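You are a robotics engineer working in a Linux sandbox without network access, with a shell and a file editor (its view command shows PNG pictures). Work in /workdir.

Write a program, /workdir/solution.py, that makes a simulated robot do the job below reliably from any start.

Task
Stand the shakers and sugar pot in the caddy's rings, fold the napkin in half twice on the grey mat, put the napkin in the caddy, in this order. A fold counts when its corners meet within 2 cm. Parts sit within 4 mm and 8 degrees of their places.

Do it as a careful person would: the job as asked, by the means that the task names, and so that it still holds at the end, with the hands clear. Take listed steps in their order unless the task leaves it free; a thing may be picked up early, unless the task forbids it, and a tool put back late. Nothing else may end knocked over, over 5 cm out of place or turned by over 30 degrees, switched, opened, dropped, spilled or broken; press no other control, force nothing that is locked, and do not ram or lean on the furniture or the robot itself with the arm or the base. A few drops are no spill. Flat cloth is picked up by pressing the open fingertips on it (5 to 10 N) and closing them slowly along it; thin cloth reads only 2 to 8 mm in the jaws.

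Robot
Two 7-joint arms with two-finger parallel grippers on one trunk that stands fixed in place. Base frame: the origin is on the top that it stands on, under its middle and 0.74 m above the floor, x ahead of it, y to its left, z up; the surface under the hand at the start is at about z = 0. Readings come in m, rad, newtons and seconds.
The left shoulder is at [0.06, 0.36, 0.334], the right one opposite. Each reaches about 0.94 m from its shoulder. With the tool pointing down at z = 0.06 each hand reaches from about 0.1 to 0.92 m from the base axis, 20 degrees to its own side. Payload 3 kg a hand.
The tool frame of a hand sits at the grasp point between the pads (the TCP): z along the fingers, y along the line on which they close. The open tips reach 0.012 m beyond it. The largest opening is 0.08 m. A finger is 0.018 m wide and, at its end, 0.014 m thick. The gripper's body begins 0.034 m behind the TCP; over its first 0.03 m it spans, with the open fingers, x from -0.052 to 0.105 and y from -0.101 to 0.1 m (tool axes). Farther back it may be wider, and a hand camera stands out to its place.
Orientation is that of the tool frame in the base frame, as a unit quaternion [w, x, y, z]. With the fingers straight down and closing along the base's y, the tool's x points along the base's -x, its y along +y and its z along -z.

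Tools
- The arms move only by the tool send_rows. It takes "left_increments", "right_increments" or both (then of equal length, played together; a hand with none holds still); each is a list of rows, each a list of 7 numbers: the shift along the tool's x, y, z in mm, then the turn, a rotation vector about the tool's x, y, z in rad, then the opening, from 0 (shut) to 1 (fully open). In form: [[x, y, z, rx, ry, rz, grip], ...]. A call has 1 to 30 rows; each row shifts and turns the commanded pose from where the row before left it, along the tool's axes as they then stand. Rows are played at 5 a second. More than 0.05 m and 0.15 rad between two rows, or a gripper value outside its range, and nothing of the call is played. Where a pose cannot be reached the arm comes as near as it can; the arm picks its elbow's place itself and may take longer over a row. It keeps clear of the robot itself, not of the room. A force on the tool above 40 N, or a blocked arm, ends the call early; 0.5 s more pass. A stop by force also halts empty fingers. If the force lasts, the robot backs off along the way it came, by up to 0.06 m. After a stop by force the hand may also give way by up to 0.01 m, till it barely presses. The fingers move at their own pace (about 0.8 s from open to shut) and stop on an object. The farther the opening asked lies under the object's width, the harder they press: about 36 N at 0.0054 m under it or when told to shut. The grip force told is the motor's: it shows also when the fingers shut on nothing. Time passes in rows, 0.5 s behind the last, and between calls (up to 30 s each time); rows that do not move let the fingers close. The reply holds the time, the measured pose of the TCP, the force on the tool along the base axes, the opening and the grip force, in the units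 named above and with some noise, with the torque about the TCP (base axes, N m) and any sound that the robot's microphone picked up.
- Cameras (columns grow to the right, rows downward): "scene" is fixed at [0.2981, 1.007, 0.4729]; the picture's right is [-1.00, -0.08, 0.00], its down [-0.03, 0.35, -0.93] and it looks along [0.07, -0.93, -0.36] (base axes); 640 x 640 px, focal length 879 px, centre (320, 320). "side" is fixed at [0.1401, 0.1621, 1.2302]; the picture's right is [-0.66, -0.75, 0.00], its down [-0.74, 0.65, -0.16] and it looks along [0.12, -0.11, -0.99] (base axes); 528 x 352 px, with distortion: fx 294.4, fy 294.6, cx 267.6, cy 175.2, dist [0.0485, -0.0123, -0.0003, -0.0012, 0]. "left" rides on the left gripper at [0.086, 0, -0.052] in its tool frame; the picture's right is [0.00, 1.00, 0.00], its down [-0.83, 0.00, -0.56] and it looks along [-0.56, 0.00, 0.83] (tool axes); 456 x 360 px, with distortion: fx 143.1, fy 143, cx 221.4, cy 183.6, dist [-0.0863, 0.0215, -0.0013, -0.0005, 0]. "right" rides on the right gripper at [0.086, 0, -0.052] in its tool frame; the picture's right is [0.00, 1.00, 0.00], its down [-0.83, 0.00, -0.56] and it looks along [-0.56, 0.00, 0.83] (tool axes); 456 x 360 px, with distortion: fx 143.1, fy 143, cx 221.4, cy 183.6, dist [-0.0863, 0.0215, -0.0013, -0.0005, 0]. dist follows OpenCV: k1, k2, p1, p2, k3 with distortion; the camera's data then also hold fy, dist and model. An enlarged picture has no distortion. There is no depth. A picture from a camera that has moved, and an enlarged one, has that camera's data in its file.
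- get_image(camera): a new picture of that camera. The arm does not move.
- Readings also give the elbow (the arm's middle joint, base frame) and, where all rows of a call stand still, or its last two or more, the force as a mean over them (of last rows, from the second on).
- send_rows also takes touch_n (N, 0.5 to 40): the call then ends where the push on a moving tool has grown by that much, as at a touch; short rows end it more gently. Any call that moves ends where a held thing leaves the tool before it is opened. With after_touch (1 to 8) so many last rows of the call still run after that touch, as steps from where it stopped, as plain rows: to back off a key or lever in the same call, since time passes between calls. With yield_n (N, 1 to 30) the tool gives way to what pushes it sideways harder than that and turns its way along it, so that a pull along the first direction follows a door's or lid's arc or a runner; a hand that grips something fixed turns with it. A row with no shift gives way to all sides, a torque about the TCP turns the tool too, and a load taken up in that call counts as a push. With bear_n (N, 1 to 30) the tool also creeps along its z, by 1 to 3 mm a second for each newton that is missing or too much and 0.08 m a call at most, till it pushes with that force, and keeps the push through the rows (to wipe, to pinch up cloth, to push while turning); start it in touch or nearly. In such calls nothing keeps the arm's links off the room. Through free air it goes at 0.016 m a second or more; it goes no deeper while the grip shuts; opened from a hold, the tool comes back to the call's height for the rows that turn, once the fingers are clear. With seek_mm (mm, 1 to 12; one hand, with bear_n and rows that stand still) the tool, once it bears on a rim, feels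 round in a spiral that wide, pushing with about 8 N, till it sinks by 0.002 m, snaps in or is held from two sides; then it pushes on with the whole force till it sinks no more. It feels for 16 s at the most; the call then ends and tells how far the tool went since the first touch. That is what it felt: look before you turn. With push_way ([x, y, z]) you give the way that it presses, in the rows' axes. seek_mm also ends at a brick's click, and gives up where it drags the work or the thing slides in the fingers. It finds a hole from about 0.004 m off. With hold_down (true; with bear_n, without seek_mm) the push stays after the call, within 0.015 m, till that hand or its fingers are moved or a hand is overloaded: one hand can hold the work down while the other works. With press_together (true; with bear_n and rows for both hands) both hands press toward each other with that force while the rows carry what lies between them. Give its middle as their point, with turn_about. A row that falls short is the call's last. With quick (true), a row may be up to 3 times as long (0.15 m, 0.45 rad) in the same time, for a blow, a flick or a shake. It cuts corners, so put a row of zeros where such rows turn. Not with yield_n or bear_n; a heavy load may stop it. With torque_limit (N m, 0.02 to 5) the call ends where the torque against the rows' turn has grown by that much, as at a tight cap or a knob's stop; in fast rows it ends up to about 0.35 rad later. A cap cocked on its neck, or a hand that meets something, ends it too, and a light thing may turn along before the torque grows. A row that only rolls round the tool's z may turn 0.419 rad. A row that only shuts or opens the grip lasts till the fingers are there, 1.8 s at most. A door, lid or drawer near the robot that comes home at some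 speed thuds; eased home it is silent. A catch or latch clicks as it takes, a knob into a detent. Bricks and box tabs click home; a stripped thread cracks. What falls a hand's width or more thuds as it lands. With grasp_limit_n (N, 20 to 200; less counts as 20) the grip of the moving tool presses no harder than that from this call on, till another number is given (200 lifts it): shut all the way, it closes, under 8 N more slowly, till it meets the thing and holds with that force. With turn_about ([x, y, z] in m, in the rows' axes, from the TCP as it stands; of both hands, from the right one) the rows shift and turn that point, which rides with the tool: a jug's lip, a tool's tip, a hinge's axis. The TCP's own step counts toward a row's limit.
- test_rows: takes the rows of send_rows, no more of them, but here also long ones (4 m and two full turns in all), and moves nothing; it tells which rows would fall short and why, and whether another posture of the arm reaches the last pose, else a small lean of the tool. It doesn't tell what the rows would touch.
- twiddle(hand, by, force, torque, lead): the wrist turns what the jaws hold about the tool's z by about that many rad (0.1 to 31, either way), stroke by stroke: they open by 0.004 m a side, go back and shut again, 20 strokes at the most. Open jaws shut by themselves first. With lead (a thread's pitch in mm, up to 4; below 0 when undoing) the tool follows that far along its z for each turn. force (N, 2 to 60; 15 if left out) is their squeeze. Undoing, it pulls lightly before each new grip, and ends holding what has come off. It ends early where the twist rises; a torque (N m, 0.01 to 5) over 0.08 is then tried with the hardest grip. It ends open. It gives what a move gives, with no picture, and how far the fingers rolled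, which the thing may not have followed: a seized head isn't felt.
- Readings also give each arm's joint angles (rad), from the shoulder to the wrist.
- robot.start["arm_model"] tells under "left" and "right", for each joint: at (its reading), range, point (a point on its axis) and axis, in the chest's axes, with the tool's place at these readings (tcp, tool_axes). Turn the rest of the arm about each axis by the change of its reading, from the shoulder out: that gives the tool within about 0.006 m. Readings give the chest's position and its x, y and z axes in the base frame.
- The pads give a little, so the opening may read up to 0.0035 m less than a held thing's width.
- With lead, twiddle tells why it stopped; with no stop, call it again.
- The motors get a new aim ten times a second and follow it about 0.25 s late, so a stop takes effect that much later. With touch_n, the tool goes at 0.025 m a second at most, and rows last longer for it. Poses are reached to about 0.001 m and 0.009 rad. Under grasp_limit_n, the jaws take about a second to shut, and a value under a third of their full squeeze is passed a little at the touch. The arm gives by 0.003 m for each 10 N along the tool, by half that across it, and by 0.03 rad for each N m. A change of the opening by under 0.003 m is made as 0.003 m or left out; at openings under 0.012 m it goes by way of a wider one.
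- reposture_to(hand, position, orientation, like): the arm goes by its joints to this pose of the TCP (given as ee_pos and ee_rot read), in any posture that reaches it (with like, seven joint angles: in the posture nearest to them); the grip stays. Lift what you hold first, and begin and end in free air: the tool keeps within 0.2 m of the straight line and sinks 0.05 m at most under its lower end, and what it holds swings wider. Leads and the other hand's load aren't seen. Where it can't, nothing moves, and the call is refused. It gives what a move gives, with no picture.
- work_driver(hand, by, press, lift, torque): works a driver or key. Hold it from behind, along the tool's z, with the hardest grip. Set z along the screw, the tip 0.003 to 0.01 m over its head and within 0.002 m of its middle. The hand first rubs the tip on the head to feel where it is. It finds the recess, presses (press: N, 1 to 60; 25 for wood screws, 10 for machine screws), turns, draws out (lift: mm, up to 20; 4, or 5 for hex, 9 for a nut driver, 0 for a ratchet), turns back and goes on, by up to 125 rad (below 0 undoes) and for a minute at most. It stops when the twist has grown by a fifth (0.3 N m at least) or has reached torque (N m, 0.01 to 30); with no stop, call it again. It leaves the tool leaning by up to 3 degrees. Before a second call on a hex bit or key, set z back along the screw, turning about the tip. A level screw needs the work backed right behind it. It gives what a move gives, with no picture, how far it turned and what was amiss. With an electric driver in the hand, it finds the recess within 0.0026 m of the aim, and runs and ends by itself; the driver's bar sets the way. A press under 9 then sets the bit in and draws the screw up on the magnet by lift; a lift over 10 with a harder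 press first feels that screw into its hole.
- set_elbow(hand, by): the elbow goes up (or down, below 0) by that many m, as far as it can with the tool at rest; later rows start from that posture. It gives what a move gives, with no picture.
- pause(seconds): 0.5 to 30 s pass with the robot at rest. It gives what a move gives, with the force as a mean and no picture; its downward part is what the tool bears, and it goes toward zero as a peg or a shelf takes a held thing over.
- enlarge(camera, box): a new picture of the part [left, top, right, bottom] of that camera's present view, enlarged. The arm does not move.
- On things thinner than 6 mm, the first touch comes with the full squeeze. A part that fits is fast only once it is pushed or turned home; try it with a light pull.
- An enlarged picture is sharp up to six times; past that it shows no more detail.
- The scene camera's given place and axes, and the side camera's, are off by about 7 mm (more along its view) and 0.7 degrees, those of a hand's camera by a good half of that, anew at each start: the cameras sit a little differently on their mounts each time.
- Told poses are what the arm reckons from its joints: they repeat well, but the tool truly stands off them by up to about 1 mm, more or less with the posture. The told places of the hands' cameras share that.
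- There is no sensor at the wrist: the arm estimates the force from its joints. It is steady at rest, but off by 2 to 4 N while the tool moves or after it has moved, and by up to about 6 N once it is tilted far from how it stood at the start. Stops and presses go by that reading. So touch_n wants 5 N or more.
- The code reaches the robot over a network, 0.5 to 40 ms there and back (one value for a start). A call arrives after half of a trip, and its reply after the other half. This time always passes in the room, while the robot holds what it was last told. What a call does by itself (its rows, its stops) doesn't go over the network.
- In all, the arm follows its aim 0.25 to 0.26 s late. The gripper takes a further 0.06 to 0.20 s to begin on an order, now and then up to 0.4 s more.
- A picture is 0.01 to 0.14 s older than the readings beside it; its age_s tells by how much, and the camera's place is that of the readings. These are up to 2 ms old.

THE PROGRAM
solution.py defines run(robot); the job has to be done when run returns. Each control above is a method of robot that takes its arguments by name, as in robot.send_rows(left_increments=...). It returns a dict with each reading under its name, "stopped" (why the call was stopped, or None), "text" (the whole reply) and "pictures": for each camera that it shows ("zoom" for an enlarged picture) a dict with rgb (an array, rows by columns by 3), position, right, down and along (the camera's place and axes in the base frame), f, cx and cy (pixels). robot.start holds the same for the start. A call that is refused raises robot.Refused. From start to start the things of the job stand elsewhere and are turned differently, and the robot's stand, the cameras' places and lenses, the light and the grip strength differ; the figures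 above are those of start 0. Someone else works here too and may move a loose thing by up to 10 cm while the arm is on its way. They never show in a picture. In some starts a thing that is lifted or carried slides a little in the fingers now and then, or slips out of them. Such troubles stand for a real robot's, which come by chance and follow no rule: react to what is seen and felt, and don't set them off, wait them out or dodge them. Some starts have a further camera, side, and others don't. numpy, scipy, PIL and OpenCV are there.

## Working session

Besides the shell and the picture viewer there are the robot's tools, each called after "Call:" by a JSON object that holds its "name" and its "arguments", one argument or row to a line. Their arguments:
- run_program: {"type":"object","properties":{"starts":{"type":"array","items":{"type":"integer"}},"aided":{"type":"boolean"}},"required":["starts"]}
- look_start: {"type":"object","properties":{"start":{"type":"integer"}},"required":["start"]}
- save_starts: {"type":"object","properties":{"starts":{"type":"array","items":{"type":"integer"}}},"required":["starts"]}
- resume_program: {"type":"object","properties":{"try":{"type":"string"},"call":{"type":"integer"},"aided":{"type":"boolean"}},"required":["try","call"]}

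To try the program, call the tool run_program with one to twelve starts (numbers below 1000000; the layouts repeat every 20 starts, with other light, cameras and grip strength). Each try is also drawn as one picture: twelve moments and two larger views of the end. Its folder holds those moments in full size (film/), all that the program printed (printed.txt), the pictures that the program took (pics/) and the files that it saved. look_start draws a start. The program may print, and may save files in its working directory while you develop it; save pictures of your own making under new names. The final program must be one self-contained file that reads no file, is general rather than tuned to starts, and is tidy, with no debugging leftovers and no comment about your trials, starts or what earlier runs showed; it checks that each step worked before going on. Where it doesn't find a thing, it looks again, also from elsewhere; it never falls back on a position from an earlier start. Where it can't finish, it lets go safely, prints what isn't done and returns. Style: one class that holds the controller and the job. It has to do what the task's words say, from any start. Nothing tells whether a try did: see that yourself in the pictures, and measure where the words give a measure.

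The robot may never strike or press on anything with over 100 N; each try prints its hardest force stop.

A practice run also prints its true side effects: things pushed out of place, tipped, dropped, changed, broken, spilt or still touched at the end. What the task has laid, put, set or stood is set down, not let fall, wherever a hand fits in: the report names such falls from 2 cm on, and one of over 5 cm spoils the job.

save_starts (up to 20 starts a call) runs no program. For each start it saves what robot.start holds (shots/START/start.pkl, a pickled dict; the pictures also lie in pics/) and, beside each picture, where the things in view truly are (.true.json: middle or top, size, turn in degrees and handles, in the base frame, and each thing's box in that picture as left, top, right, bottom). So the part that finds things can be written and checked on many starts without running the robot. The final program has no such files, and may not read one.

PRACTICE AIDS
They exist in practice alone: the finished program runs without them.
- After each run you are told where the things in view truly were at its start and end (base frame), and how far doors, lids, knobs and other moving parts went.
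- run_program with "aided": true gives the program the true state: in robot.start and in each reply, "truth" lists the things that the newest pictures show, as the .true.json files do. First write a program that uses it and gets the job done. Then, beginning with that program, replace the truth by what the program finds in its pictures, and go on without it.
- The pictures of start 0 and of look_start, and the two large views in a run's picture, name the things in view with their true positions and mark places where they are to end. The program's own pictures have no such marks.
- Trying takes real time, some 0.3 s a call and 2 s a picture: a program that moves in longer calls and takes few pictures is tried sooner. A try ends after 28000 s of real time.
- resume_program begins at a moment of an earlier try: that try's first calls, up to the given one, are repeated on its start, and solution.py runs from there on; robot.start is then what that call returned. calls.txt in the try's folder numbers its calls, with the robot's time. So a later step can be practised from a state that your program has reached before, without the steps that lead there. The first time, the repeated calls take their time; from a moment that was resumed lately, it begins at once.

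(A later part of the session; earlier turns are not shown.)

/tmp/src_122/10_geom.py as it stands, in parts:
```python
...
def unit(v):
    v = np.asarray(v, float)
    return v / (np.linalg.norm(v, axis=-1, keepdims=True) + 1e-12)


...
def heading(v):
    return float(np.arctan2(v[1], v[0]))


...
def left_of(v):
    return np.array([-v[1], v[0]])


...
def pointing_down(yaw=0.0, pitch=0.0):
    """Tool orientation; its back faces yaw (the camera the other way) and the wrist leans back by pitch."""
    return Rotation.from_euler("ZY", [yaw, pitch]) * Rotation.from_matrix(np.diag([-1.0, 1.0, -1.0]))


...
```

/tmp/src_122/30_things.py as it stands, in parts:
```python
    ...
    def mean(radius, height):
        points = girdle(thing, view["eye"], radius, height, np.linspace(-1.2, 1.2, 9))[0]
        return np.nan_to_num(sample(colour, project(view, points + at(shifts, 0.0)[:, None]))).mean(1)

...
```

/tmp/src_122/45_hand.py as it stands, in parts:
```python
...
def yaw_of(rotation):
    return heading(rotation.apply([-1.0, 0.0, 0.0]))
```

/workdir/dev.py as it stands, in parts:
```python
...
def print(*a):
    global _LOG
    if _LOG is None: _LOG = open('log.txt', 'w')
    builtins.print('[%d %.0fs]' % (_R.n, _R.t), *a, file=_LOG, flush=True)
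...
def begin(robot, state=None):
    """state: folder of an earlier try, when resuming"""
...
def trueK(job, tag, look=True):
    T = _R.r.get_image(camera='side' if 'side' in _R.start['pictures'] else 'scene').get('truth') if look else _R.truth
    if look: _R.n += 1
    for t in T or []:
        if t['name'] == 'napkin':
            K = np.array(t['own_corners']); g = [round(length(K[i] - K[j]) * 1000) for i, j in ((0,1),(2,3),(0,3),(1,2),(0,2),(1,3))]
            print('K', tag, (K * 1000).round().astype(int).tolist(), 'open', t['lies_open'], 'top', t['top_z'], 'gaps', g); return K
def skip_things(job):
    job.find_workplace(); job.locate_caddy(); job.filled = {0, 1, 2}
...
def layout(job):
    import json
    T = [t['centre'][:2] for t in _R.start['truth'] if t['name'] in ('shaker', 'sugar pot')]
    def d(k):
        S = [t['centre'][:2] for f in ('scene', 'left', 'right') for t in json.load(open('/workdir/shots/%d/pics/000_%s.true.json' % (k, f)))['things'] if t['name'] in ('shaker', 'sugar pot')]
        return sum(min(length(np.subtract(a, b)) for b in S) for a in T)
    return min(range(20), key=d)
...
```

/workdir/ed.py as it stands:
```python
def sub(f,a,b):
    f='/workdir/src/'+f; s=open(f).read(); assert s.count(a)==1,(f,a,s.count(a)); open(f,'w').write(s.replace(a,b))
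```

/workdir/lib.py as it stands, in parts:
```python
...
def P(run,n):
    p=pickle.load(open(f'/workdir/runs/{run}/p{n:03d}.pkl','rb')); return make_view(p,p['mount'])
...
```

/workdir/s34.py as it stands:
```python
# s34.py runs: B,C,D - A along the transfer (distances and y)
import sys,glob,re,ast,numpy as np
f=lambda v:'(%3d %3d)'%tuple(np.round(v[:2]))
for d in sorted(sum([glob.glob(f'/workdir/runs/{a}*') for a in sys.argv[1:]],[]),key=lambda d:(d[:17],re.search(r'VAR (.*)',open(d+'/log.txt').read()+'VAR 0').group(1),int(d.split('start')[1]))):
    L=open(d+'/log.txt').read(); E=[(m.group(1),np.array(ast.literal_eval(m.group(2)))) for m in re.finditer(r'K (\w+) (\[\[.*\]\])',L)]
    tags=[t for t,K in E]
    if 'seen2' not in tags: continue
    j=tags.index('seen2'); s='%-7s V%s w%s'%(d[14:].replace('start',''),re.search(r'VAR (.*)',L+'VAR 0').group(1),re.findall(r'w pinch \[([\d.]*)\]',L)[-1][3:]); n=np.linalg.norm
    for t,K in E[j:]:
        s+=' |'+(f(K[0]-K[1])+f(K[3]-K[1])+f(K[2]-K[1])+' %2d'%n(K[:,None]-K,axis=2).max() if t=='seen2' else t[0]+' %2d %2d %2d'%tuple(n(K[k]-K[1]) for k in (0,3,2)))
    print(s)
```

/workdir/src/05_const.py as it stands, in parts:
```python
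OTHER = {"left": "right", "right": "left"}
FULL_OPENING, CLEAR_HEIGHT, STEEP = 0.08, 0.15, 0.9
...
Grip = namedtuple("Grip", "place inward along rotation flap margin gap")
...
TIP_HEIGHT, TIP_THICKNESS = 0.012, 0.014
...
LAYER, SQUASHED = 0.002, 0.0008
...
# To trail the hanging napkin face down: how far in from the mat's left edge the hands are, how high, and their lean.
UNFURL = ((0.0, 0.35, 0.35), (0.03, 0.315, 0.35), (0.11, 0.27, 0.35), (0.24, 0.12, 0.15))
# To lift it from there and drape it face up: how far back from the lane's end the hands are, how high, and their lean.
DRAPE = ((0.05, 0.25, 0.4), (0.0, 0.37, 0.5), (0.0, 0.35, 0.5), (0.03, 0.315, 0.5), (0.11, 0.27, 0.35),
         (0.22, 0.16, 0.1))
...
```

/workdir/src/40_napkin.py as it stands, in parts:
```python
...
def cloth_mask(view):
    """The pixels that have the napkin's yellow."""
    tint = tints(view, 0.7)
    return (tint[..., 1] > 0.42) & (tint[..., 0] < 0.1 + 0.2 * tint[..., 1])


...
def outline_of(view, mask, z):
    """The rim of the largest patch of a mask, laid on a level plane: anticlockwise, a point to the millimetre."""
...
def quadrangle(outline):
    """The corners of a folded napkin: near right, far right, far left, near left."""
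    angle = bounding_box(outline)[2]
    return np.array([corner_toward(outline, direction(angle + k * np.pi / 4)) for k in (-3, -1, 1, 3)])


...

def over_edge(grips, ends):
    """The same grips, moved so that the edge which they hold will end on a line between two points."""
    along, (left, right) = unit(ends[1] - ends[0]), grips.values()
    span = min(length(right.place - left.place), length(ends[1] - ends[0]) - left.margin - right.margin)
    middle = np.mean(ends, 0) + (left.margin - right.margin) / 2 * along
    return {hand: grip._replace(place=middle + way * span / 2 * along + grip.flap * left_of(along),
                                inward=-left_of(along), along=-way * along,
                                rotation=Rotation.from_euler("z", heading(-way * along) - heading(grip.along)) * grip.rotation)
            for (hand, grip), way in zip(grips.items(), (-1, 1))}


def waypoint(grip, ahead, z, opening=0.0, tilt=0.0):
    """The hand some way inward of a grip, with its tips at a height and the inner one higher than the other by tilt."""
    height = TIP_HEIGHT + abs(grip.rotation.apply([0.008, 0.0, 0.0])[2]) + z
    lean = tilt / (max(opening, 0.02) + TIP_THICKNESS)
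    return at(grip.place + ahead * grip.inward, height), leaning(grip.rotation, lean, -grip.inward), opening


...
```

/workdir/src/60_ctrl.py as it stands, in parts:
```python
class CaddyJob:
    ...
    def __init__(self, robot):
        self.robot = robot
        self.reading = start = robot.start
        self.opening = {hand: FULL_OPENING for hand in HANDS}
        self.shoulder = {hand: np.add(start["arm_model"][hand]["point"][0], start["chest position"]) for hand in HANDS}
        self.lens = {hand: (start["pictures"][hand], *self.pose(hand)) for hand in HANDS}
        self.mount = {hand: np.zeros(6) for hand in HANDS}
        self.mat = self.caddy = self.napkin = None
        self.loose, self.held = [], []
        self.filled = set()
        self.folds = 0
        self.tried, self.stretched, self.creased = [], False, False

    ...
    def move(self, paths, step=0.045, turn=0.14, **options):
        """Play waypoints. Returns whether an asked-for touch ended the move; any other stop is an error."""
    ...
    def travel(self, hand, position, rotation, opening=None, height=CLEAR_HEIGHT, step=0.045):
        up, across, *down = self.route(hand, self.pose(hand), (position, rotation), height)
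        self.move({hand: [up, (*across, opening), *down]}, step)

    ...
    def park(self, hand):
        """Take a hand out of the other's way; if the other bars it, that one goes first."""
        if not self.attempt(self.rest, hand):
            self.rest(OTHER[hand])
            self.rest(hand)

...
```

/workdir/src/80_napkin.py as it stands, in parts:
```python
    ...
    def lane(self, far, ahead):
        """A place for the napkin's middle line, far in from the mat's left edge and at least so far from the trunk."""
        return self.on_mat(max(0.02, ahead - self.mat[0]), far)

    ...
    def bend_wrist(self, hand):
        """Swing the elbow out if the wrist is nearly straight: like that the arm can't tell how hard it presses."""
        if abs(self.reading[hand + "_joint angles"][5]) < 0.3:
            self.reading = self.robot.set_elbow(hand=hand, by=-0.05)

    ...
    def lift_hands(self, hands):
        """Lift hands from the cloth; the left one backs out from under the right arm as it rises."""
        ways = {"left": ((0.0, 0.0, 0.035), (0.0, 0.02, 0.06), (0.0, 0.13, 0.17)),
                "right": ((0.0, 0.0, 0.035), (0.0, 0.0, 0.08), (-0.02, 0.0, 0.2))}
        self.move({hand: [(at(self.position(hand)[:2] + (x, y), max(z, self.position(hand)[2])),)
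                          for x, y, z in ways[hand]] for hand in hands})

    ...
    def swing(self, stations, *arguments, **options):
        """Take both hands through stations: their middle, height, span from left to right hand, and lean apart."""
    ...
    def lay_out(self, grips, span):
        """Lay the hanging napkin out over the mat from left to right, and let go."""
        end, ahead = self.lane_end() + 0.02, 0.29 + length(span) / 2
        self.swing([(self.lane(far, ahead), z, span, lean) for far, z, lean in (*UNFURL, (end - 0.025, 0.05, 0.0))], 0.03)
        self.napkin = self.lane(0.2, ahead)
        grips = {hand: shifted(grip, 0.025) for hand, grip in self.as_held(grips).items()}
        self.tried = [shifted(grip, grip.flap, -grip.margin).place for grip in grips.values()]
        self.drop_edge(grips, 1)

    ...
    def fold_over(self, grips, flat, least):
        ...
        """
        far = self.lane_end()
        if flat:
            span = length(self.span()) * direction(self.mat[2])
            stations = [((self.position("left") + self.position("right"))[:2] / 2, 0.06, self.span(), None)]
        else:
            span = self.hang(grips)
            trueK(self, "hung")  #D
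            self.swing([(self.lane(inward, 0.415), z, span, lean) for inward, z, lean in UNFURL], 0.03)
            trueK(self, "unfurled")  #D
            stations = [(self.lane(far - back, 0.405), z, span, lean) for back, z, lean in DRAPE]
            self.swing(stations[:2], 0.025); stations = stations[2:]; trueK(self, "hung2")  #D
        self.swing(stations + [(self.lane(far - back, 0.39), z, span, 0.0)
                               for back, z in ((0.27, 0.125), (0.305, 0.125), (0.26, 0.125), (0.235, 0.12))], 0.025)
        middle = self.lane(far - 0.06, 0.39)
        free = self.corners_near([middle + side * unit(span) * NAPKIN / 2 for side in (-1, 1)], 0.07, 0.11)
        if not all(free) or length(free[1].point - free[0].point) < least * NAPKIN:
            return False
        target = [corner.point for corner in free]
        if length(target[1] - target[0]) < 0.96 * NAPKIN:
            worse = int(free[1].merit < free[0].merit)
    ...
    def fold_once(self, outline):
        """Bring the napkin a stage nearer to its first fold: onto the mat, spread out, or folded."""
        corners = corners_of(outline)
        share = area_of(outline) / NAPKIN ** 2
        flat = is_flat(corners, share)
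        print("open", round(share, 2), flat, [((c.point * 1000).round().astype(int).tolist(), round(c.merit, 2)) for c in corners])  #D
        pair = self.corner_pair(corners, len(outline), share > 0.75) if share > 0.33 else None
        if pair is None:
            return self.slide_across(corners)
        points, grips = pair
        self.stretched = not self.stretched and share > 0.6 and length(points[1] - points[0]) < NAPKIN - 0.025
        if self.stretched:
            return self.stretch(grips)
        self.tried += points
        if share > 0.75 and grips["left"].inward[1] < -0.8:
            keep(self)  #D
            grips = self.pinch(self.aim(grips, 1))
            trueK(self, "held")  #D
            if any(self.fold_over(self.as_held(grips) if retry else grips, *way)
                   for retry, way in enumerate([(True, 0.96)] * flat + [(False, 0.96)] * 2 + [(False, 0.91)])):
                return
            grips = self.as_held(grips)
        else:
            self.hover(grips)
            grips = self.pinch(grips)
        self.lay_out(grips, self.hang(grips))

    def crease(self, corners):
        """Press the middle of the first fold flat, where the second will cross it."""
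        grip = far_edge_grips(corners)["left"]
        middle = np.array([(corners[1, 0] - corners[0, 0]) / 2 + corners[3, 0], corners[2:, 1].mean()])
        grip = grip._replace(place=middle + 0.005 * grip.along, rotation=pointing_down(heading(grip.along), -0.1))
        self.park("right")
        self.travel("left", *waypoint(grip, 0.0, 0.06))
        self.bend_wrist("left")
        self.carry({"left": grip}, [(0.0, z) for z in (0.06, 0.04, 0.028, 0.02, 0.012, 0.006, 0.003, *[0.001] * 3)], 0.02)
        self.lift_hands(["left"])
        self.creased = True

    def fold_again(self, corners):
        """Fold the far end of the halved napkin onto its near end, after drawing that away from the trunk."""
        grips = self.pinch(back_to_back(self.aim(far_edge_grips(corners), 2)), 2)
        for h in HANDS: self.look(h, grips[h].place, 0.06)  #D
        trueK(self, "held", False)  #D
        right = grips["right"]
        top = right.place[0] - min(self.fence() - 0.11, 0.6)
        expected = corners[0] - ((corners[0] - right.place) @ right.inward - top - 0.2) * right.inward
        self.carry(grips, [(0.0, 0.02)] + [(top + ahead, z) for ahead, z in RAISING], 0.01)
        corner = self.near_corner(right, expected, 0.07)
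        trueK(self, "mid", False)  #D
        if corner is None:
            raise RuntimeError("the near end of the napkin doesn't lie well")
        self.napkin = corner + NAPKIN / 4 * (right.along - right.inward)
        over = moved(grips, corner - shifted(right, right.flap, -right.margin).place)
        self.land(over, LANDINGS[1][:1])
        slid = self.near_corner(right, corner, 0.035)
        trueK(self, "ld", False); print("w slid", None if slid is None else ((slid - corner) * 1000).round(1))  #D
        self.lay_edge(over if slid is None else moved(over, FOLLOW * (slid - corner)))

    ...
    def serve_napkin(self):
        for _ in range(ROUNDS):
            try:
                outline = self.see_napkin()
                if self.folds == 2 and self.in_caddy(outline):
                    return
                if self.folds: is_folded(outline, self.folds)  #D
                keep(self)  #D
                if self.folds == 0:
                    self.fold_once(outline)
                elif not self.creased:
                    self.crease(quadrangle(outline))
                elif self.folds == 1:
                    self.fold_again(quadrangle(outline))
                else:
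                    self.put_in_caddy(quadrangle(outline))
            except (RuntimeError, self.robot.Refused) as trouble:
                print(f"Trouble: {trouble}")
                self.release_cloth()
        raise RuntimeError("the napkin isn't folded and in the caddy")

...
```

```bash
cd /workdir && python3 - <<'EOF'
from ed import sub
s=open('src/80_napkin.py').read()
a=s.index('    def crease(self, corners):'); b=s.index('    def fold_again')
s=s[:a]+'''    def crease(self, outline):
        """Press the newest fold flat with the open fingertips, at several places along it."""
        hand, pitch, first, places = CREASES[self.folds]
        grips = [crease_grip(outline, *quadrangle(outline)[first:first + 2], place, hand == "left", pitch)
                 for place in places]
        low = SQUASHED * 2 ** self.folds - 0.002
        self.park(OTHER[hand])
        self.travel(hand, *waypoint(grips[0], 0.0, 0.06, FULL_OPENING))
        self.bend_wrist(hand)
        self.move({hand: [waypoint(grip, 0.0, low + z, FULL_OPENING) for grip in grips
                          for z in (0.04, 0.026, 0.014, 0.006, 0.002, 0.0, 0.0, 0.0, 0.02, 0.04)]}, 0.03)
        self.lift_hands([hand])
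        self.creased = self.folds

'''+s[b:]
s=s.replace('''                elif not self.creased:
                    self.crease(quadrangle(outline))''','''                elif self.creased < self.folds and self.folds in CREASES:
                    self.crease(outline)''')
s=s.replace("[(True, 0.96)] * flat +","[(True, 0.96)] * bool(flat) +")
s=s.replace('''            self.swing(stations[:2], 0.025); stations = stations[2:]; trueK(self, "hung2")  #D\n''','')
open('src/80_napkin.py','w').write(s)
sub('60_ctrl.py','self.tried, self.stretched, self.creased = [], False, False','self.tried, self.stretched, self.creased = [], False, 0')
sub('40_napkin.py','''def over_edge(''','''def crease_grip(outline, start, end, place, facing_in, pitch):
    """A grip with both open fingertips on the fold between two corners, at a place along it from its middle."""
    middle, along = (start + end) / 2, unit(end - start)
    inward = left_of(along)
    far, deep = (outline - middle) @ along, (outline - middle) @ inward
    tips = [middle + s * along + (deep[np.abs(far - s) < 0.007].min(initial=0.02) + 0.005) * inward
            for s in place + np.array([-0.5, 0.5]) * (FULL_OPENING + TIP_THICKNESS)]
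    inward = left_of(unit(tips[1] - tips[0]))
    return Grip(np.mean(tips, 0), inward, along, pointing_down(heading(inward if facing_in else -inward), pitch),
                0.0, 0.0, FULL_OPENING)


def over_edge(''')
sub('05_const.py','PACES =','''# For each fold: the hand that presses it flat, its pitch, the corner where the fold starts, and the places along it.
CREASES = {1: ("left", -0.1, 2, (0.047, -0.047, -0.094, 0.094)), 2: ("right", 0.1, 1, (0.023, -0.023))}
PACES =''')
sub('05_const.py','''(0.11, 0.27, 0.35), (0.24, 0.12, 0.15))''','''(0.11, 0.27, 0.35), (0.24, 0.12, 0.15), (0.29, 0.07, 0.05))''')
sub('05_const.py','''DRAPE = ((0.05, 0.25, 0.4),''','''DRAPE = ((0.06, 0.15, 0.2), (0.05, 0.25, 0.4),''')
sub('80_napkin.py','(*UNFURL, (end - 0.025, 0.05, 0.0))','(*UNFURL[:-1], (end - 0.025, 0.05, 0.0))')
EOF
cat > e.py <<'EOF'
@guarded
def run(robot):
    job = begin(robot); V = layout(job) % 2; print('VAR', V)
    if not V: del CREASES[2]
    skip_things(job); job.serve_napkin()
EOF
sh mk.sh; cat src/10_geom.py | sed -n 1,70p; grep -n "def lane_end" -A4 src/80_napkin.py
```

```text
# ---------------------------------------------------------------- geometry

def unit(v):
    v = np.asarray(v, float)
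    return v / (np.linalg.norm(v, axis=-1, keepdims=True) + 1e-12)


def length(v):
    return float(np.linalg.norm(v))


def heading(v):
    return float(np.arctan2(v[1], v[0]))


def direction(angle):
    return np.stack([np.cos(angle), np.sin(angle)], -1)


def left_of(v):
    return np.array([-v[1], v[0]])


def wrap(angle):
    return (angle + np.pi) % (2 * np.pi) - np.pi


def at(xy, z):
    """Points of the plane, put at a height."""
    xy = np.asarray(xy, float)[..., :2]
    return np.concatenate([xy, np.broadcast_to(z, xy.shape[:-1])[..., None]], -1)


def pointing_down(yaw=0.0, pitch=0.0):
    """Tool orientation; its back faces yaw (the camera the other way) and the wrist leans back by pitch."""
    return Rotation.from_euler("ZY", [yaw, pitch]) * Rotation.from_matrix(np.diag([-1.0, 1.0, -1.0]))


def leaning(rot, angle, toward):
    """The same tool orientation with the wrist leant toward a level direction."""
    return Rotation.from_rotvec(angle * at(left_of(unit(toward)), 0.0)) * rot


def in_frame(frame, local):
    """Base-frame place of points given in a level frame (x, y, angle)."""
    along = direction(frame[2])
    local = np.asarray(local, float)
    return frame[:2] + local[..., :1] * along + local[..., 1:] * left_of(along)


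def turned(v, angle):
    return in_frame(np.array([0.0, 0.0, angle]), v)


def rectangle(box):
    """Corners, anticlockwise, of (x, y, angle, length, width)."""
    along = direction(box[2])
    signs = np.array([[-1, -1], [1, -1], [1, 1], [-1, 1]]) / 2
    return np.array(box[:2]) + signs[:, :1] * box[3] * along + signs[:, 1:] * box[4] * left_of(along)


def bounding_box(points):
    """Smallest (x, y, angle, length, width) round some points, with the angle nearest to the base's x."""
    centre, size, angle = cv2.minAreaRect(np.float32(points) * 1000)
    quarters = round(angle / 90)
    size = size[::-1] if quarters % 2 else size
    return np.array([centre[0] / 1000, centre[1] / 1000, np.radians(angle - 90 * quarters),
                     size[0] / 1000, size[1] / 1000])
12:    def lane_end(self):
13-        """How far in from the mat's left edge both hands can go together."""
14-        return min(0.315, self.on_mat(0.0, 0.0)[1] - self.shoulder["right"][1] - 0.03)
15-
16-    def cloth_in(self, view, z):
```

```bash
cd /workdir && python3 - <<'EOF'
from ed import sub
sub('05_const.py','''presses it flat, its pitch, the corner where the fold starts, and the places along it.
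CREASES = {1: ("left", -0.1, 2, (0.047, -0.047, -0.094, 0.094)), 2: ("right", 0.1, 1, (0.023, -0.023))}''','''presses it flat, the corner where the fold starts, and the places along it.
CREASES = {1: ("left", 2, (0.047, -0.047, -0.094, 0.094)), 2: ("right", 1, (0.023, -0.023))}''')
sub('80_napkin.py','''        hand, pitch, first, places = CREASES[self.folds]
        grips = [crease_grip(outline, *quadrangle(outline)[first:first + 2], place, hand == "left", pitch)
                 for place in places]''','''        hand, first, places = CREASES[self.folds]
        grips = [crease_grip(outline, *quadrangle(outline)[first:first + 2], place, hand == "left") for place in places]''')
sub('40_napkin.py','place, facing_in, pitch):','place, facing_in):')
sub('40_napkin.py','else -inward), pitch),','else -inward), -0.1),')
sub('80_napkin.py','self.lane(inward, 0.415)','self.lane(min(inward, far), 0.415)')
EOF
sh mk.sh; cat > t.py <<'EOF'
from lib import *
import re
run='142_start44'; L=open(f'runs/{run}/log.txt').read().split('\n')
for tag,folds in (('seen1',1),('seen2',2)):
    i=[k for k,l in enumerate(L) if 'K '+tag in l][0]; n=[int(re.match(r'\[(\d+)',l).group(1)) for l in L[:i] if '   pic ' in l][-1]
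    v=P(run,n); o=outline_of(v,cloth_mask(v),0.002*2**folds); hand,first,places=CREASES[folds]; print(quadrangle(o).round(3).tolist())
    for p in places:
        g=crease_grip(o,*quadrangle(o)[first:first+2],p,hand=='left'); print(g.place.round(3),round(yaw_of(g.rotation),2))
EOF
head -12 lib.py; python3 t.py
```

```text
import glob,pickle,time,sys,json
for f in sorted(glob.glob('/workdir/src/[0-4]*.py')): exec(compile(open(f).read(),f,'exec'))
np.set_printoptions(precision=2,suppress=True,linewidth=200)
M18=pickle.load(open('/workdir/mounts018.pkl','rb'))
def V18(s,n):
    d=f'runs/018_start{s}'; p=pickle.load(open(f'/workdir/{d}/{n}.pkl','rb')); return make_view(p,M18[d][p['hand']])
def top(v,lo,hi,cell,z=0.0): return np.uint8(np.nan_to_num(sample(v['rgb'],project(v,at(floor_grid(lo,hi,cell),z)))))
def save(ims,cols,name='/workdir/v/m.png'):
    h=max(i.shape[0] for i in ims); w=max(i.shape[1] for i in ims)
    T=[np.pad(i if i.ndim==3 else np.dstack([i]*3),((0,h-i.shape[0]),(0,w-i.shape[1]),(0,0))) for i in ims]
    while len(T)%cols: T.append(T[0]*0)
    cv2.imwrite(name,np.uint8(np.vstack([np.hstack(T[r:r+cols]) for r in range(0,len(T),cols)]))[...,::-1])
[[0.261, -0.289], [0.604, -0.274], [0.612, -0.108], [0.265, -0.118]]
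[ 0.39 -0.12] -1.48
[ 0.48 -0.12] -1.52
[ 0.53 -0.12] -1.5
[ 0.34 -0.12] -1.55
[[0.416, -0.292], [0.584, -0.283], [0.575, -0.111], [0.399, -0.124]]
[ 0.57 -0.17] 0.06
[ 0.57 -0.22] 0.06
```

Call:
{"name": "run_program", "arguments": {
  "starts": [40,41,42,43,44,45,46,47,48,49,50,51],
  "aided": true
}}

```text
start 40: the program ran to its end; ended at 272 s after 123 calls; force stops 0; side effects: none; picture: runs/143_start40/film.png
truly, at the start (base frame, m): shaker middle [0.137, 0.21, 0.037], turned 102.0 degrees; shaker middle [0.464, 0.287, 0.037], turned 108.0 degrees; sugar pot middle [0.249, 0.316, 0.037], turned 91.0 degrees; napkin middle [0.276, 0.108, 0.014], its own corners [[0.219, 0.187, 0.001], [0.19, 0.031, 0.001], [0.351, 0.022, 0.001], [0.353, 0.205, 0.001]], 30% lying open; grey mat top [0.4, -0.285, 0.0], turned 90.0 degrees; caddy top [0.575, 0.125, 0.005], turned 90.0 degrees; caddy middle [0.544, 0.125, 0.013], turned 90.0 degrees
truly, at the end (base frame, m): shaker middle [0.137, 0.21, 0.037], turned 102.0 degrees; shaker middle [0.464, 0.287, 0.037], turned 108.0 degrees; sugar pot middle [0.249, 0.316, 0.037], turned 91.0 degrees; napkin middle [0.57, 0.127, 0.01], its own corners [[0.493, 0.039, 0.006], [0.506, 0.044, 0.006], [0.499, 0.041, 0.02], [0.489, 0.04, 0.006]], 25% lying open; grey mat top [0.4, -0.285, 0.0], turned 90.0 degrees; caddy top [0.575, 0.125, 0.005], turned 90.0 degrees; caddy middle [0.544, 0.125, 0.013], turned 90.0 degrees

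start 41: the program ran to its end; ended at 280 s after 131 calls; force stops 0; side effects: none; picture: runs/143_start41/film.png
truly, at the start (base frame, m): shaker middle [0.232, 0.28, 0.037], turned 112.0 degrees; shaker middle [0.421, 0.312, 0.037], turned 122.0 degrees; sugar pot middle [0.34, 0.346, 0.037], turned 117.0 degrees; napkin middle [0.276, 0.108, 0.014], its own corners [[0.219, 0.187, 0.001], [0.19, 0.031, 0.001], [0.351, 0.022, 0.001], [0.353, 0.205, 0.001]], 30% lying open; grey mat top [0.4, -0.285, 0.0], turned 90.0 degrees; caddy top [0.575, 0.125, 0.005], turned 90.0 degrees; caddy middle [0.544, 0.125, 0.013], turned 90.0 degrees
truly, at the end (base frame, m): shaker middle [0.232, 0.28, 0.037], turned 112.0 degrees; shaker middle [0.421, 0.312, 0.037], turned 122.0 degrees; sugar pot middle [0.34, 0.346, 0.037], turned 117.0 degrees; napkin middle [0.582, 0.123, 0.01], its own corners [[0.523, 0.02, 0.006], [0.536, 0.021, 0.006], [0.526, 0.034, 0.021], [0.517, 0.031, 0.006]], 26% lying open; grey mat top [0.4, -0.285, 0.0], turned 90.0 degrees; caddy top [0.575, 0.125, 0.005], turned 90.0 degrees; caddy middle [0.544, 0.125, 0.013], turned 90.0 degrees

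start 42: the program ran to its end; ended at 266 s after 123 calls; force stops 0; side effects: none; picture: runs/143_start42/film.png
truly, at the start (base frame, m): shaker middle [0.093, 0.122, 0.037], turned 121.0 degrees; shaker middle [0.362, 0.236, 0.037], turned 91.0 degrees; sugar pot middle [0.284, 0.255, 0.037], turned 125.0 degrees; napkin middle [0.276, 0.108, 0.014], its own corners [[0.219, 0.187, 0.001], [0.19, 0.031, 0.001], [0.351, 0.022, 0.001], [0.353, 0.205, 0.001]], 30% lying open; grey mat top [0.4, -0.285, 0.0], turned 90.0 degrees; caddy top [0.575, 0.125, 0.005], turned 90.0 degrees; caddy middle [0.544, 0.125, 0.013], turned 90.0 degrees
truly, at the end (base frame, m): shaker middle [0.093, 0.122, 0.037], turned 121.0 degrees; shaker middle [0.362, 0.236, 0.037], turned 91.0 degrees; sugar pot middle [0.284, 0.255, 0.037], turned 125.0 degrees; napkin middle [0.569, 0.125, 0.012], its own corners [[0.486, 0.042, 0.006], [0.499, 0.043, 0.006], [0.493, 0.043, 0.017], [0.488, 0.039, 0.006]], 23% lying open; grey mat top [0.4, -0.285, 0.0], turned 90.0 degrees; caddy top [0.575, 0.125, 0.005], turned 90.0 degrees; caddy middle [0.544, 0.125, 0.013], turned 90.0 degrees

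start 43: the program ran to its end; ended at 280 s after 129 calls; force stops 0; side effects: none; picture: runs/143_start43/film.png
truly, at the start (base frame, m): shaker middle [0.132, 0.166, 0.037], turned 78.0 degrees; shaker middle [0.346, 0.255, 0.037], turned 122.0 degrees; sugar pot middle [0.369, 0.358, 0.037], turned 122.0 degrees; napkin middle [0.276, 0.108, 0.014], its own corners [[0.219, 0.187, 0.001], [0.19, 0.031, 0.001], [0.351, 0.022, 0.001], [0.353, 0.205, 0.001]], 30% lying open; grey mat top [0.4, -0.285, 0.0], turned 90.0 degrees; caddy top [0.575, 0.125, 0.005], turned 90.0 degrees; caddy middle [0.544, 0.125, 0.013], turned 90.0 degrees
truly, at the end (base frame, m): shaker middle [0.132, 0.166, 0.037], turned 78.0 degrees; shaker middle [0.346, 0.255, 0.037], turned 122.0 degrees; sugar pot middle [0.369, 0.358, 0.037], turned 122.0 degrees; napkin middle [0.576, 0.127, 0.01], its own corners [[0.505, 0.04, 0.006], [0.522, 0.029, 0.006], [0.503, 0.044, 0.02], [0.503, 0.038, 0.006]], 27% lying open; grey mat top [0.4, -0.285, 0.0], turned 90.0 degrees; caddy top [0.575, 0.125, 0.005], turned 90.0 degrees; caddy middle [0.544, 0.125, 0.013], turned 90.0 degrees

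start 44: the program ran to its end; ended at 272 s after 123 calls; force stops 0; side effects: none; picture: runs/143_start44/film.png
truly, at the start (base frame, m): shaker middle [0.144, 0.21, 0.037], turned 123.0 degrees; shaker middle [0.272, 0.238, 0.037], turned 83.0 degrees; sugar pot middle [0.324, 0.335, 0.037], turned 128.0 degrees; napkin middle [0.276, 0.108, 0.014], its own corners [[0.219, 0.187, 0.001], [0.19, 0.031, 0.001], [0.351, 0.022, 0.001], [0.353, 0.205, 0.001]], 30% lying open; grey mat top [0.4, -0.285, 0.0], turned 90.0 degrees; caddy top [0.575, 0.125, 0.005], turned 90.0 degrees; caddy middle [0.544, 0.125, 0.013], turned 90.0 degrees
truly, at the end (base frame, m): shaker middle [0.144, 0.21, 0.037], turned 123.0 degrees; shaker middle [0.272, 0.238, 0.037], turned 83.0 degrees; sugar pot middle [0.324, 0.335, 0.037], turned 128.0 degrees; napkin middle [0.574, 0.124, 0.011], its own corners [[0.504, 0.032, 0.006], [0.515, 0.034, 0.006], [0.507, 0.035, 0.019], [0.506, 0.024, 0.006]], 25% lying open; grey mat top [0.4, -0.285, 0.0], turned 90.0 degrees; caddy top [0.575, 0.125, 0.005], turned 90.0 degrees; caddy middle [0.544, 0.125, 0.013], turned 90.0 degrees

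start 45: the program ran to its end; ended at 280 s after 128 calls; force stops 0; side effects: none; picture: runs/143_start45/film.png
truly, at the start (base frame, m): shaker middle [0.239, 0.242, 0.037], turned 112.0 degrees; shaker middle [0.349, 0.246, 0.037], turned 105.0 degrees; sugar pot middle [0.331, 0.344, 0.037], turned 70.0 degrees; napkin middle [0.276, 0.108, 0.014], its own corners [[0.219, 0.187, 0.001], [0.19, 0.031, 0.001], [0.351, 0.022, 0.001], [0.353, 0.205, 0.001]], 30% lying open; grey mat top [0.4, -0.285, 0.0], turned 90.0 degrees; caddy top [0.575, 0.125, 0.005], turned 90.0 degrees; caddy middle [0.544, 0.125, 0.013], turned 90.0 degrees
truly, at the end (base frame, m): shaker middle [0.239, 0.242, 0.037], turned 112.0 degrees; shaker middle [0.349, 0.246, 0.037], turned 105.0 degrees; sugar pot middle [0.331, 0.344, 0.037], turned 70.0 degrees; napkin middle [0.572, 0.126, 0.011], its own corners [[0.499, 0.044, 0.006], [0.512, 0.045, 0.006], [0.496, 0.041, 0.013], [0.485, 0.04, 0.014]], 25% lying open; grey mat top [0.4, -0.285, 0.0], turned 90.0 degrees; caddy top [0.575, 0.125, 0.005], turned 90.0 degrees; caddy middle [0.544, 0.125, 0.013], turned 90.0 degrees

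start 46: the program ran to its end; ended at 267 s after 123 calls; force stops 0; side effects: none; picture: runs/143_start46/film.png
truly, at the start (base frame, m): shaker middle [0.125, 0.162, 0.037], turned 93.0 degrees; shaker middle [0.314, 0.233, 0.037], turned 103.0 degrees; sugar pot middle [0.402, 0.348, 0.037], turned 111.0 degrees; napkin middle [0.276, 0.108, 0.014], its own corners [[0.219, 0.187, 0.001], [0.19, 0.031, 0.001], [0.351, 0.022, 0.001], [0.353, 0.205, 0.001]], 30% lying open; grey mat top [0.4, -0.285, 0.0], turned 90.0 degrees; caddy top [0.575, 0.125, 0.005], turned 90.0 degrees; caddy middle [0.544, 0.125, 0.013], turned 90.0 degrees
truly, at the end (base frame, m): shaker middle [0.125, 0.162, 0.037], turned 93.0 degrees; shaker middle [0.314, 0.233, 0.037], turned 103.0 degrees; sugar pot middle [0.402, 0.348, 0.037], turned 111.0 degrees; napkin middle [0.572, 0.128, 0.01], its own corners [[0.498, 0.037, 0.006], [0.511, 0.04, 0.006], [0.501, 0.043, 0.023], [0.496, 0.042, 0.006]], 24% lying open; grey mat top [0.4, -0.285, 0.0], turned 90.0 degrees; caddy top [0.575, 0.125, 0.005], turned 90.0 degrees; caddy middle [0.544, 0.125, 0.013], turned 90.0 degrees

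start 47: the program ran to its end; ended at 277 s after 129 calls; force stops 0; side effects: none; picture: runs/143_start47/film.png
truly, at the start (base frame, m): shaker middle [0.125, 0.198, 0.037], turned 65.0 degrees; shaker middle [0.417, 0.291, 0.037], turned 123.0 degrees; sugar pot middle [0.284, 0.267, 0.037], turned 100.0 degrees; napkin middle [0.276, 0.108, 0.014], its own corners [[0.219, 0.187, 0.001], [0.19, 0.031, 0.001], [0.351, 0.022, 0.001], [0.353, 0.205, 0.001]], 30% lying open; grey mat top [0.4, -0.285, 0.0], turned 90.0 degrees; caddy top [0.575, 0.125, 0.005], turned 90.0 degrees; caddy middle [0.544, 0.125, 0.013], turned 90.0 degrees
truly, at the end (base frame, m): shaker middle [0.125, 0.198, 0.037], turned 65.0 degrees; shaker middle [0.417, 0.291, 0.037], turned 123.0 degrees; sugar pot middle [0.284, 0.267, 0.037], turned 100.0 degrees; napkin middle [0.577, 0.128, 0.011], its own corners [[0.508, 0.044, 0.006], [0.518, 0.05, 0.006], [0.5, 0.038, 0.018], [0.49, 0.04, 0.006]], 25% lying open; grey mat top [0.4, -0.285, 0.0], turned 90.0 degrees; caddy top [0.575, 0.125, 0.005], turned 90.0 degrees; caddy middle [0.544, 0.125, 0.013], turned 90.0 degrees

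start 48: the program ran to its end; ended at 263 s after 123 calls; force stops 0; side effects: none; picture: runs/143_start48/film.png
truly, at the start (base frame, m): shaker middle [0.129, 0.158, 0.037], turned 82.0 degrees; shaker middle [0.293, 0.255, 0.037], turned 126.0 degrees; sugar pot middle [0.411, 0.356, 0.037], turned 107.0 degrees; napkin middle [0.276, 0.108, 0.014], its own corners [[0.219, 0.187, 0.001], [0.19, 0.031, 0.001], [0.351, 0.022, 0.001], [0.353, 0.205, 0.001]], 30% lying open; grey mat top [0.4, -0.285, 0.0], turned 90.0 degrees; caddy top [0.575, 0.125, 0.005], turned 90.0 degrees; caddy middle [0.544, 0.125, 0.013], turned 90.0 degrees
truly, at the end (base frame, m): shaker middle [0.129, 0.158, 0.037], turned 82.0 degrees; shaker middle [0.293, 0.255, 0.037], turned 126.0 degrees; sugar pot middle [0.411, 0.356, 0.037], turned 107.0 degrees; napkin middle [0.57, 0.128, 0.011], its own corners [[0.492, 0.043, 0.006], [0.504, 0.045, 0.006], [0.496, 0.044, 0.013], [0.489, 0.04, 0.013]], 25% lying open; grey mat top [0.4, -0.285, 0.0], turned 90.0 degrees; caddy top [0.575, 0.125, 0.005], turned 90.0 degrees; caddy middle [0.544, 0.125, 0.013], turned 90.0 degrees

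start 49: the program ran to its end; ended at 279 s after 129 calls; force stops 0; side effects: none; picture: runs/143_start49/film.png
truly, at the start (base frame, m): shaker middle [0.17, 0.244, 0.037], turned 77.0 degrees; shaker middle [0.234, 0.257, 0.037], turned 87.0 degrees; sugar pot middle [0.266, 0.326, 0.037], turned 115.0 degrees; napkin middle [0.276, 0.108, 0.014], its own corners [[0.219, 0.187, 0.001], [0.19, 0.031, 0.001], [0.351, 0.022, 0.001], [0.353, 0.205, 0.001]], 30% lying open; grey mat top [0.4, -0.285, 0.0], turned 90.0 degrees; caddy top [0.575, 0.125, 0.005], turned 90.0 degrees; caddy middle [0.544, 0.125, 0.013], turned 90.0 degrees
truly, at the end (base frame, m): shaker middle [0.17, 0.244, 0.037], turned 77.0 degrees; shaker middle [0.234, 0.257, 0.037], turned 87.0 degrees; sugar pot middle [0.266, 0.326, 0.037], turned 115.0 degrees; napkin middle [0.575, 0.128, 0.011], its own corners [[0.51, 0.041, 0.006], [0.519, 0.046, 0.006], [0.508, 0.039, 0.008], [0.496, 0.034, 0.012]], 25% lying open; grey mat top [0.4, -0.285, 0.0], turned 90.0 degrees; caddy top [0.575, 0.125, 0.005], turned 90.0 degrees; caddy middle [0.544, 0.125, 0.013], turned 90.0 degrees

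start 50: the program ran to its end; ended at 265 s after 124 calls; force stops 0; side effects: none; picture: runs/143_start50/film.png
truly, at the start (base frame, m): shaker middle [0.123, 0.161, 0.037], turned 78.0 degrees; shaker middle [0.362, 0.247, 0.037], turned 99.0 degrees; sugar pot middle [0.377, 0.341, 0.037], turned 104.0 degrees; napkin middle [0.276, 0.108, 0.014], its own corners [[0.219, 0.187, 0.001], [0.19, 0.031, 0.001], [0.351, 0.022, 0.001], [0.353, 0.205, 0.001]], 30% lying open; grey mat top [0.4, -0.285, 0.0], turned 90.0 degrees; caddy top [0.575, 0.125, 0.005], turned 90.0 degrees; caddy middle [0.544, 0.125, 0.013], turned 90.0 degrees
truly, at the end (base frame, m): shaker middle [0.123, 0.161, 0.037], turned 78.0 degrees; shaker middle [0.362, 0.247, 0.037], turned 99.0 degrees; sugar pot middle [0.377, 0.341, 0.037], turned 104.0 degrees; napkin middle [0.571, 0.12, 0.01], its own corners [[0.492, 0.049, 0.006], [0.507, 0.044, 0.006], [0.504, 0.028, 0.017], [0.486, 0.035, 0.006]], 25% lying open; grey mat top [0.4, -0.285, 0.0], turned 90.0 degrees; caddy top [0.575, 0.125, 0.005], turned 90.0 degrees; caddy middle [0.544, 0.125, 0.013], turned 90.0 degrees

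start 51: the program ran to its end; ended at 279 s after 128 calls; force stops 0; side effects: none; picture: runs/143_start51/film.png
truly, at the start (base frame, m): shaker middle [0.244, 0.311, 0.037], turned 69.0 degrees; shaker middle [0.311, 0.247, 0.037], turned 105.0 degrees; sugar pot middle [0.321, 0.332, 0.037], turned 118.0 degrees; napkin middle [0.276, 0.108, 0.014], its own corners [[0.219, 0.187, 0.001], [0.19, 0.031, 0.001], [0.351, 0.022, 0.001], [0.353, 0.205, 0.001]], 30% lying open; grey mat top [0.4, -0.285, 0.0], turned 90.0 degrees; caddy top [0.575, 0.125, 0.005], turned 90.0 degrees; caddy middle [0.544, 0.125, 0.013], turned 90.0 degrees
truly, at the end (base frame, m): shaker middle [0.244, 0.311, 0.037], turned 69.0 degrees; shaker middle [0.311, 0.247, 0.037], turned 105.0 degrees; sugar pot middle [0.321, 0.332, 0.037], turned 118.0 degrees; napkin middle [0.569, 0.129, 0.01], its own corners [[0.498, 0.036, 0.006], [0.509, 0.036, 0.006], [0.497, 0.045, 0.018], [0.491, 0.045, 0.006]], 25% lying open; grey mat top [0.4, -0.285, 0.0], turned 90.0 degrees; caddy top [0.575, 0.125, 0.005], turned 90.0 degrees; caddy middle [0.544, 0.125, 0.013], turned 90.0 degrees
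```

```bash
cd /workdir; python3 s34.py 143; python3 s33.py 143; for d in runs/143*; do echo -n "${d:14} "; grep -h "K seen1" $d/log.txt | python3 -c "
import sys,re,ast,numpy as np
for l in sys.stdin:
    K=np.array(ast.literal_eval(re.search(r'(\[\[.*\]\])',l).group(1))); print((K[0]-K[1])[:2],(K[3]-K[2])[:2],re.search(r'top (\S+)',l).group(1),end=' | ')
print()"; done; python3 ov.py 6 0.0009 seen2:0 '143_start*'
```

```text
143_40  V0 w031 |(-11 -10)(-14  -8)(  2 -11) 21 |h 14 17 17 |b 13 17 18 |o 14 17 18 |l 13 17 15 |(-13  -5)(-17  -4)( -7  -3) 17
143_42  V0 w03 |( -9  -6)( -9 -10)( -1  -9) 16 |h 11 12 16 |b 11 13 16 |o 13 11 14 |l 13 10 13 |(-13  -1)(-11  -4)( -6   0) 13
143_44  V0 w052 |( -9 -10)( -7 -19)( -5  -7) 20 |h 13 20 16 |b 13 19 16 |o 13 19 20 |l 11 13 15 |(-11  -2)( -9 -10)( -8   1) 17
143_46  V0 w047 |(-10  -8)(-10  -5)(  2  -6) 20 |h 12 10 18 |b 13 10 18 |o 16 16 21 |l 12 13 18 |(-13  -3)(-15   2)(-10   3) 19
143_48  V0 w034 |(-10  -4)(-14  -6)(-11  -3) 16 |h 11 17 14 |b 11 17 13 |o 13 17 14 |l 12 17 10 |(-12  -2)(-15  -5)( -8  -1) 17
143_50  V0 w034 |(-12  -2)(-20 -13)(  5 -16) 28 |h 12 24 23 |b 12 23 23 |o 16 24 24 |l 15 23 19 |(-15   5)(-21  -9)( -3 -16) 26
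143_41  V1 w032 |(-13  -4)(-17  -3)( -6  -4) 18 |(-14  -4)(-18  -3)( -7  -3) 18 |h 14 17 17 |b 14 17 16 |o 16 23 22 |l 13 20 22 |(-13  -1)(-19  10)(-10  13) 22
143_43  V1 w036 |(-13  -1)(-19  -4)(-11  -1) 19 |(-13  -2)(-18  -6)(-11  -2) 18 |h 13 17 17 |b 13 18 18 |o 17 19 20 |l 20 20 26 |(-17  11)(-19   9)(-19  15) 27
143_45  V1 w032 |( -9  -7)(-22 -10)(-13  -7) 26 |( -9  -7)(-22 -10)(-13  -7) 26 |h 11 26 16 |b 11 26 16 |o 13 29 19 |l 13 28 17 |(-13  -1)(-27  -5)(-16  -4) 28
143_47  V1 w029 |( -7 -10)(-27 -14)( -8 -23) 30 |( -7 -10)(-25 -15)( -7 -23) 29 |h 12 29 27 |b 11 29 26 |o 12 31 31 |l 11 29 24 |(-10  -6)(-28 -10)(-18 -12) 29
143_49  V1 w038 |( -6 -12)(-19 -15)( -9 -15) 26 |( -6 -11)(-19 -15)( -8 -15) 25 |h 12 26 17 |b 12 26 16 |o 10 30 27 |l  9 25 12 |( -9  -5)(-23 -12)(-11  -7) 26
143_51  V1 w032 |( -7  -9)(-15  -7)( -2  -7) 19 |( -7  -9)(-14  -7)( -1  -7) 19 |h 11 15 17 |b 11 14 15 |o 11 19 17 |l 11 19 18 |(-11   0)(-18   9)(-12   9) 20
143_48  16 w34,31 slid(-12   0) aim( -6  -4) | laid A(-17   7) C( 37   1 23) D( 32   6 16) | end A(-13   8) B(-23   4) C(-27   2  6) D(-24   5  8)
143_42  16 w41,28 slid(  0   0) aim( -8  -5) | laid A(  0   0) C( 24  -4 38) D( 34  -7 11) | end A(  5   2) B( -4  -4) C( -4  -8  1) D(  4  -7 14)
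143_41  18 w32,26 slid(  0   0) aim(-12  -1) | laid A(  0   0) C( 22   2 38) D( 33   1 10) | end A(  2   4) B(-11   0) C(-15   1  0) D( -4   0 15)
143_51  19 w28,30 slid(  0   0) aim( -6  -6) | laid A( -2   2) C( 20   9 37) D( 45   6 10) | end A(  1   5) B( -6  -4) C(-14  -2  0) D( -1  -2 14)
143_43  19 w28,25 slid(  0   0) aim(-12  -1) | laid A(  0   0) C( 23   4 38) D( 34   0 10) | end A(  6   1) B( -7   0) C(-13  -3  0) D( -5   0 15)
143_44  20 w34,23 slid(  0   0) aim( -9  -4) | laid A(  0   0) C( 17 -10 36) D( 34  -5 10) | end A(  4   2) B( -5  -8) C( -3 -17  0) D( -1  -5 14)
143_46  20 w40,25 slid(  0   0) aim( -7  -5) | laid A( -1  -4) C( 27  -2 36) D( 39  -1  9) | end A(  2  -2) B( -8 -10) C( -8  -7  1) D(  4  -8 17)
143_40  21 w31,28 slid(  0   0) aim(-11  -6) | laid A(  0  -2) C( 22  -2 37) D( 34  -4 10) | end A(  3   1) B( -8  -9) C(-11  -7  0) D(  5 -10 14)
143_49  26 w28,26 slid(  0   0) aim( -3  -6) | laid A( -9   8) C( 32  -3  8) D( 34  -6 15) | end A( -4   5) B(-10  -7) C(-23 -10 10) D(-13 -10  2)
143_45  26 w35,32 slid( -5  -1) aim( -8  -5) | laid A( -8   2) C( 35  -1 19) D( 30   3 14) | end A( -4   3) B(-13  -4) C(-26  -7 11) D(-17  -4  7)
143_50  28 w68,25 slid(-10  -3) aim(-10  -3) | laid A(  2  -1) C( 26   7 37) D( 36   4 14) | end A(  4   3) B( -8   1) C(-16 -10  0) D(  9 -13 13)
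143_47  30 w27,25 slid(  0   0) aim( -9  -4) | laid A(-11   2) C( 21  10 39) D( 38  -1  9) | end A( -7   5) B(-14  -5) C(-34  -9  0) D(-15 -18 14)
40 [-8 -7] [-13  -2] 0.025 | [-9 -7] [-13  -2] 0.021 | 
41 [-10  -4] [-13   2] 0.026 | [-11  -3] [-13   1] 0.019 | 
42 [-8 -6] [-13   1] 0.025 | [-8 -7] [-13   1] 0.015 | 
43 [-12   0] [-16  -1] 0.015 | [-12   0] [-16   0] 0.015 | 
44 [-9 -9] [-13  -6] 0.016 | [-9 -9] [-13  -6] 0.015 | 
45 [-8 -6] [-14   0] 0.025 | [-7 -5] [-14   0] 0.015 | 
46 [-8 -8] [-12  -1] 0.024 | [-9 -9] [-12  -1] 0.015 | 
47 [-11  -5] [-15   5] 0.024 | [-11  -6] [-15   5] 0.016 | 
48 [-8 -5] [-13   1] 0.024 | [-8 -6] [-13   1] 0.015 | 
49 [ -3 -12] [-7 -1] 0.016 | [ -3 -12] [-7 -1] 0.016 | 
50 [-9  1] [-15   2] 0.025 | [-9  2] [-15   2] 0.022 | 
51 [-6 -9] [-11  -1] 0.024 | [-6 -9] [-11  -1] 0.016 | 
```

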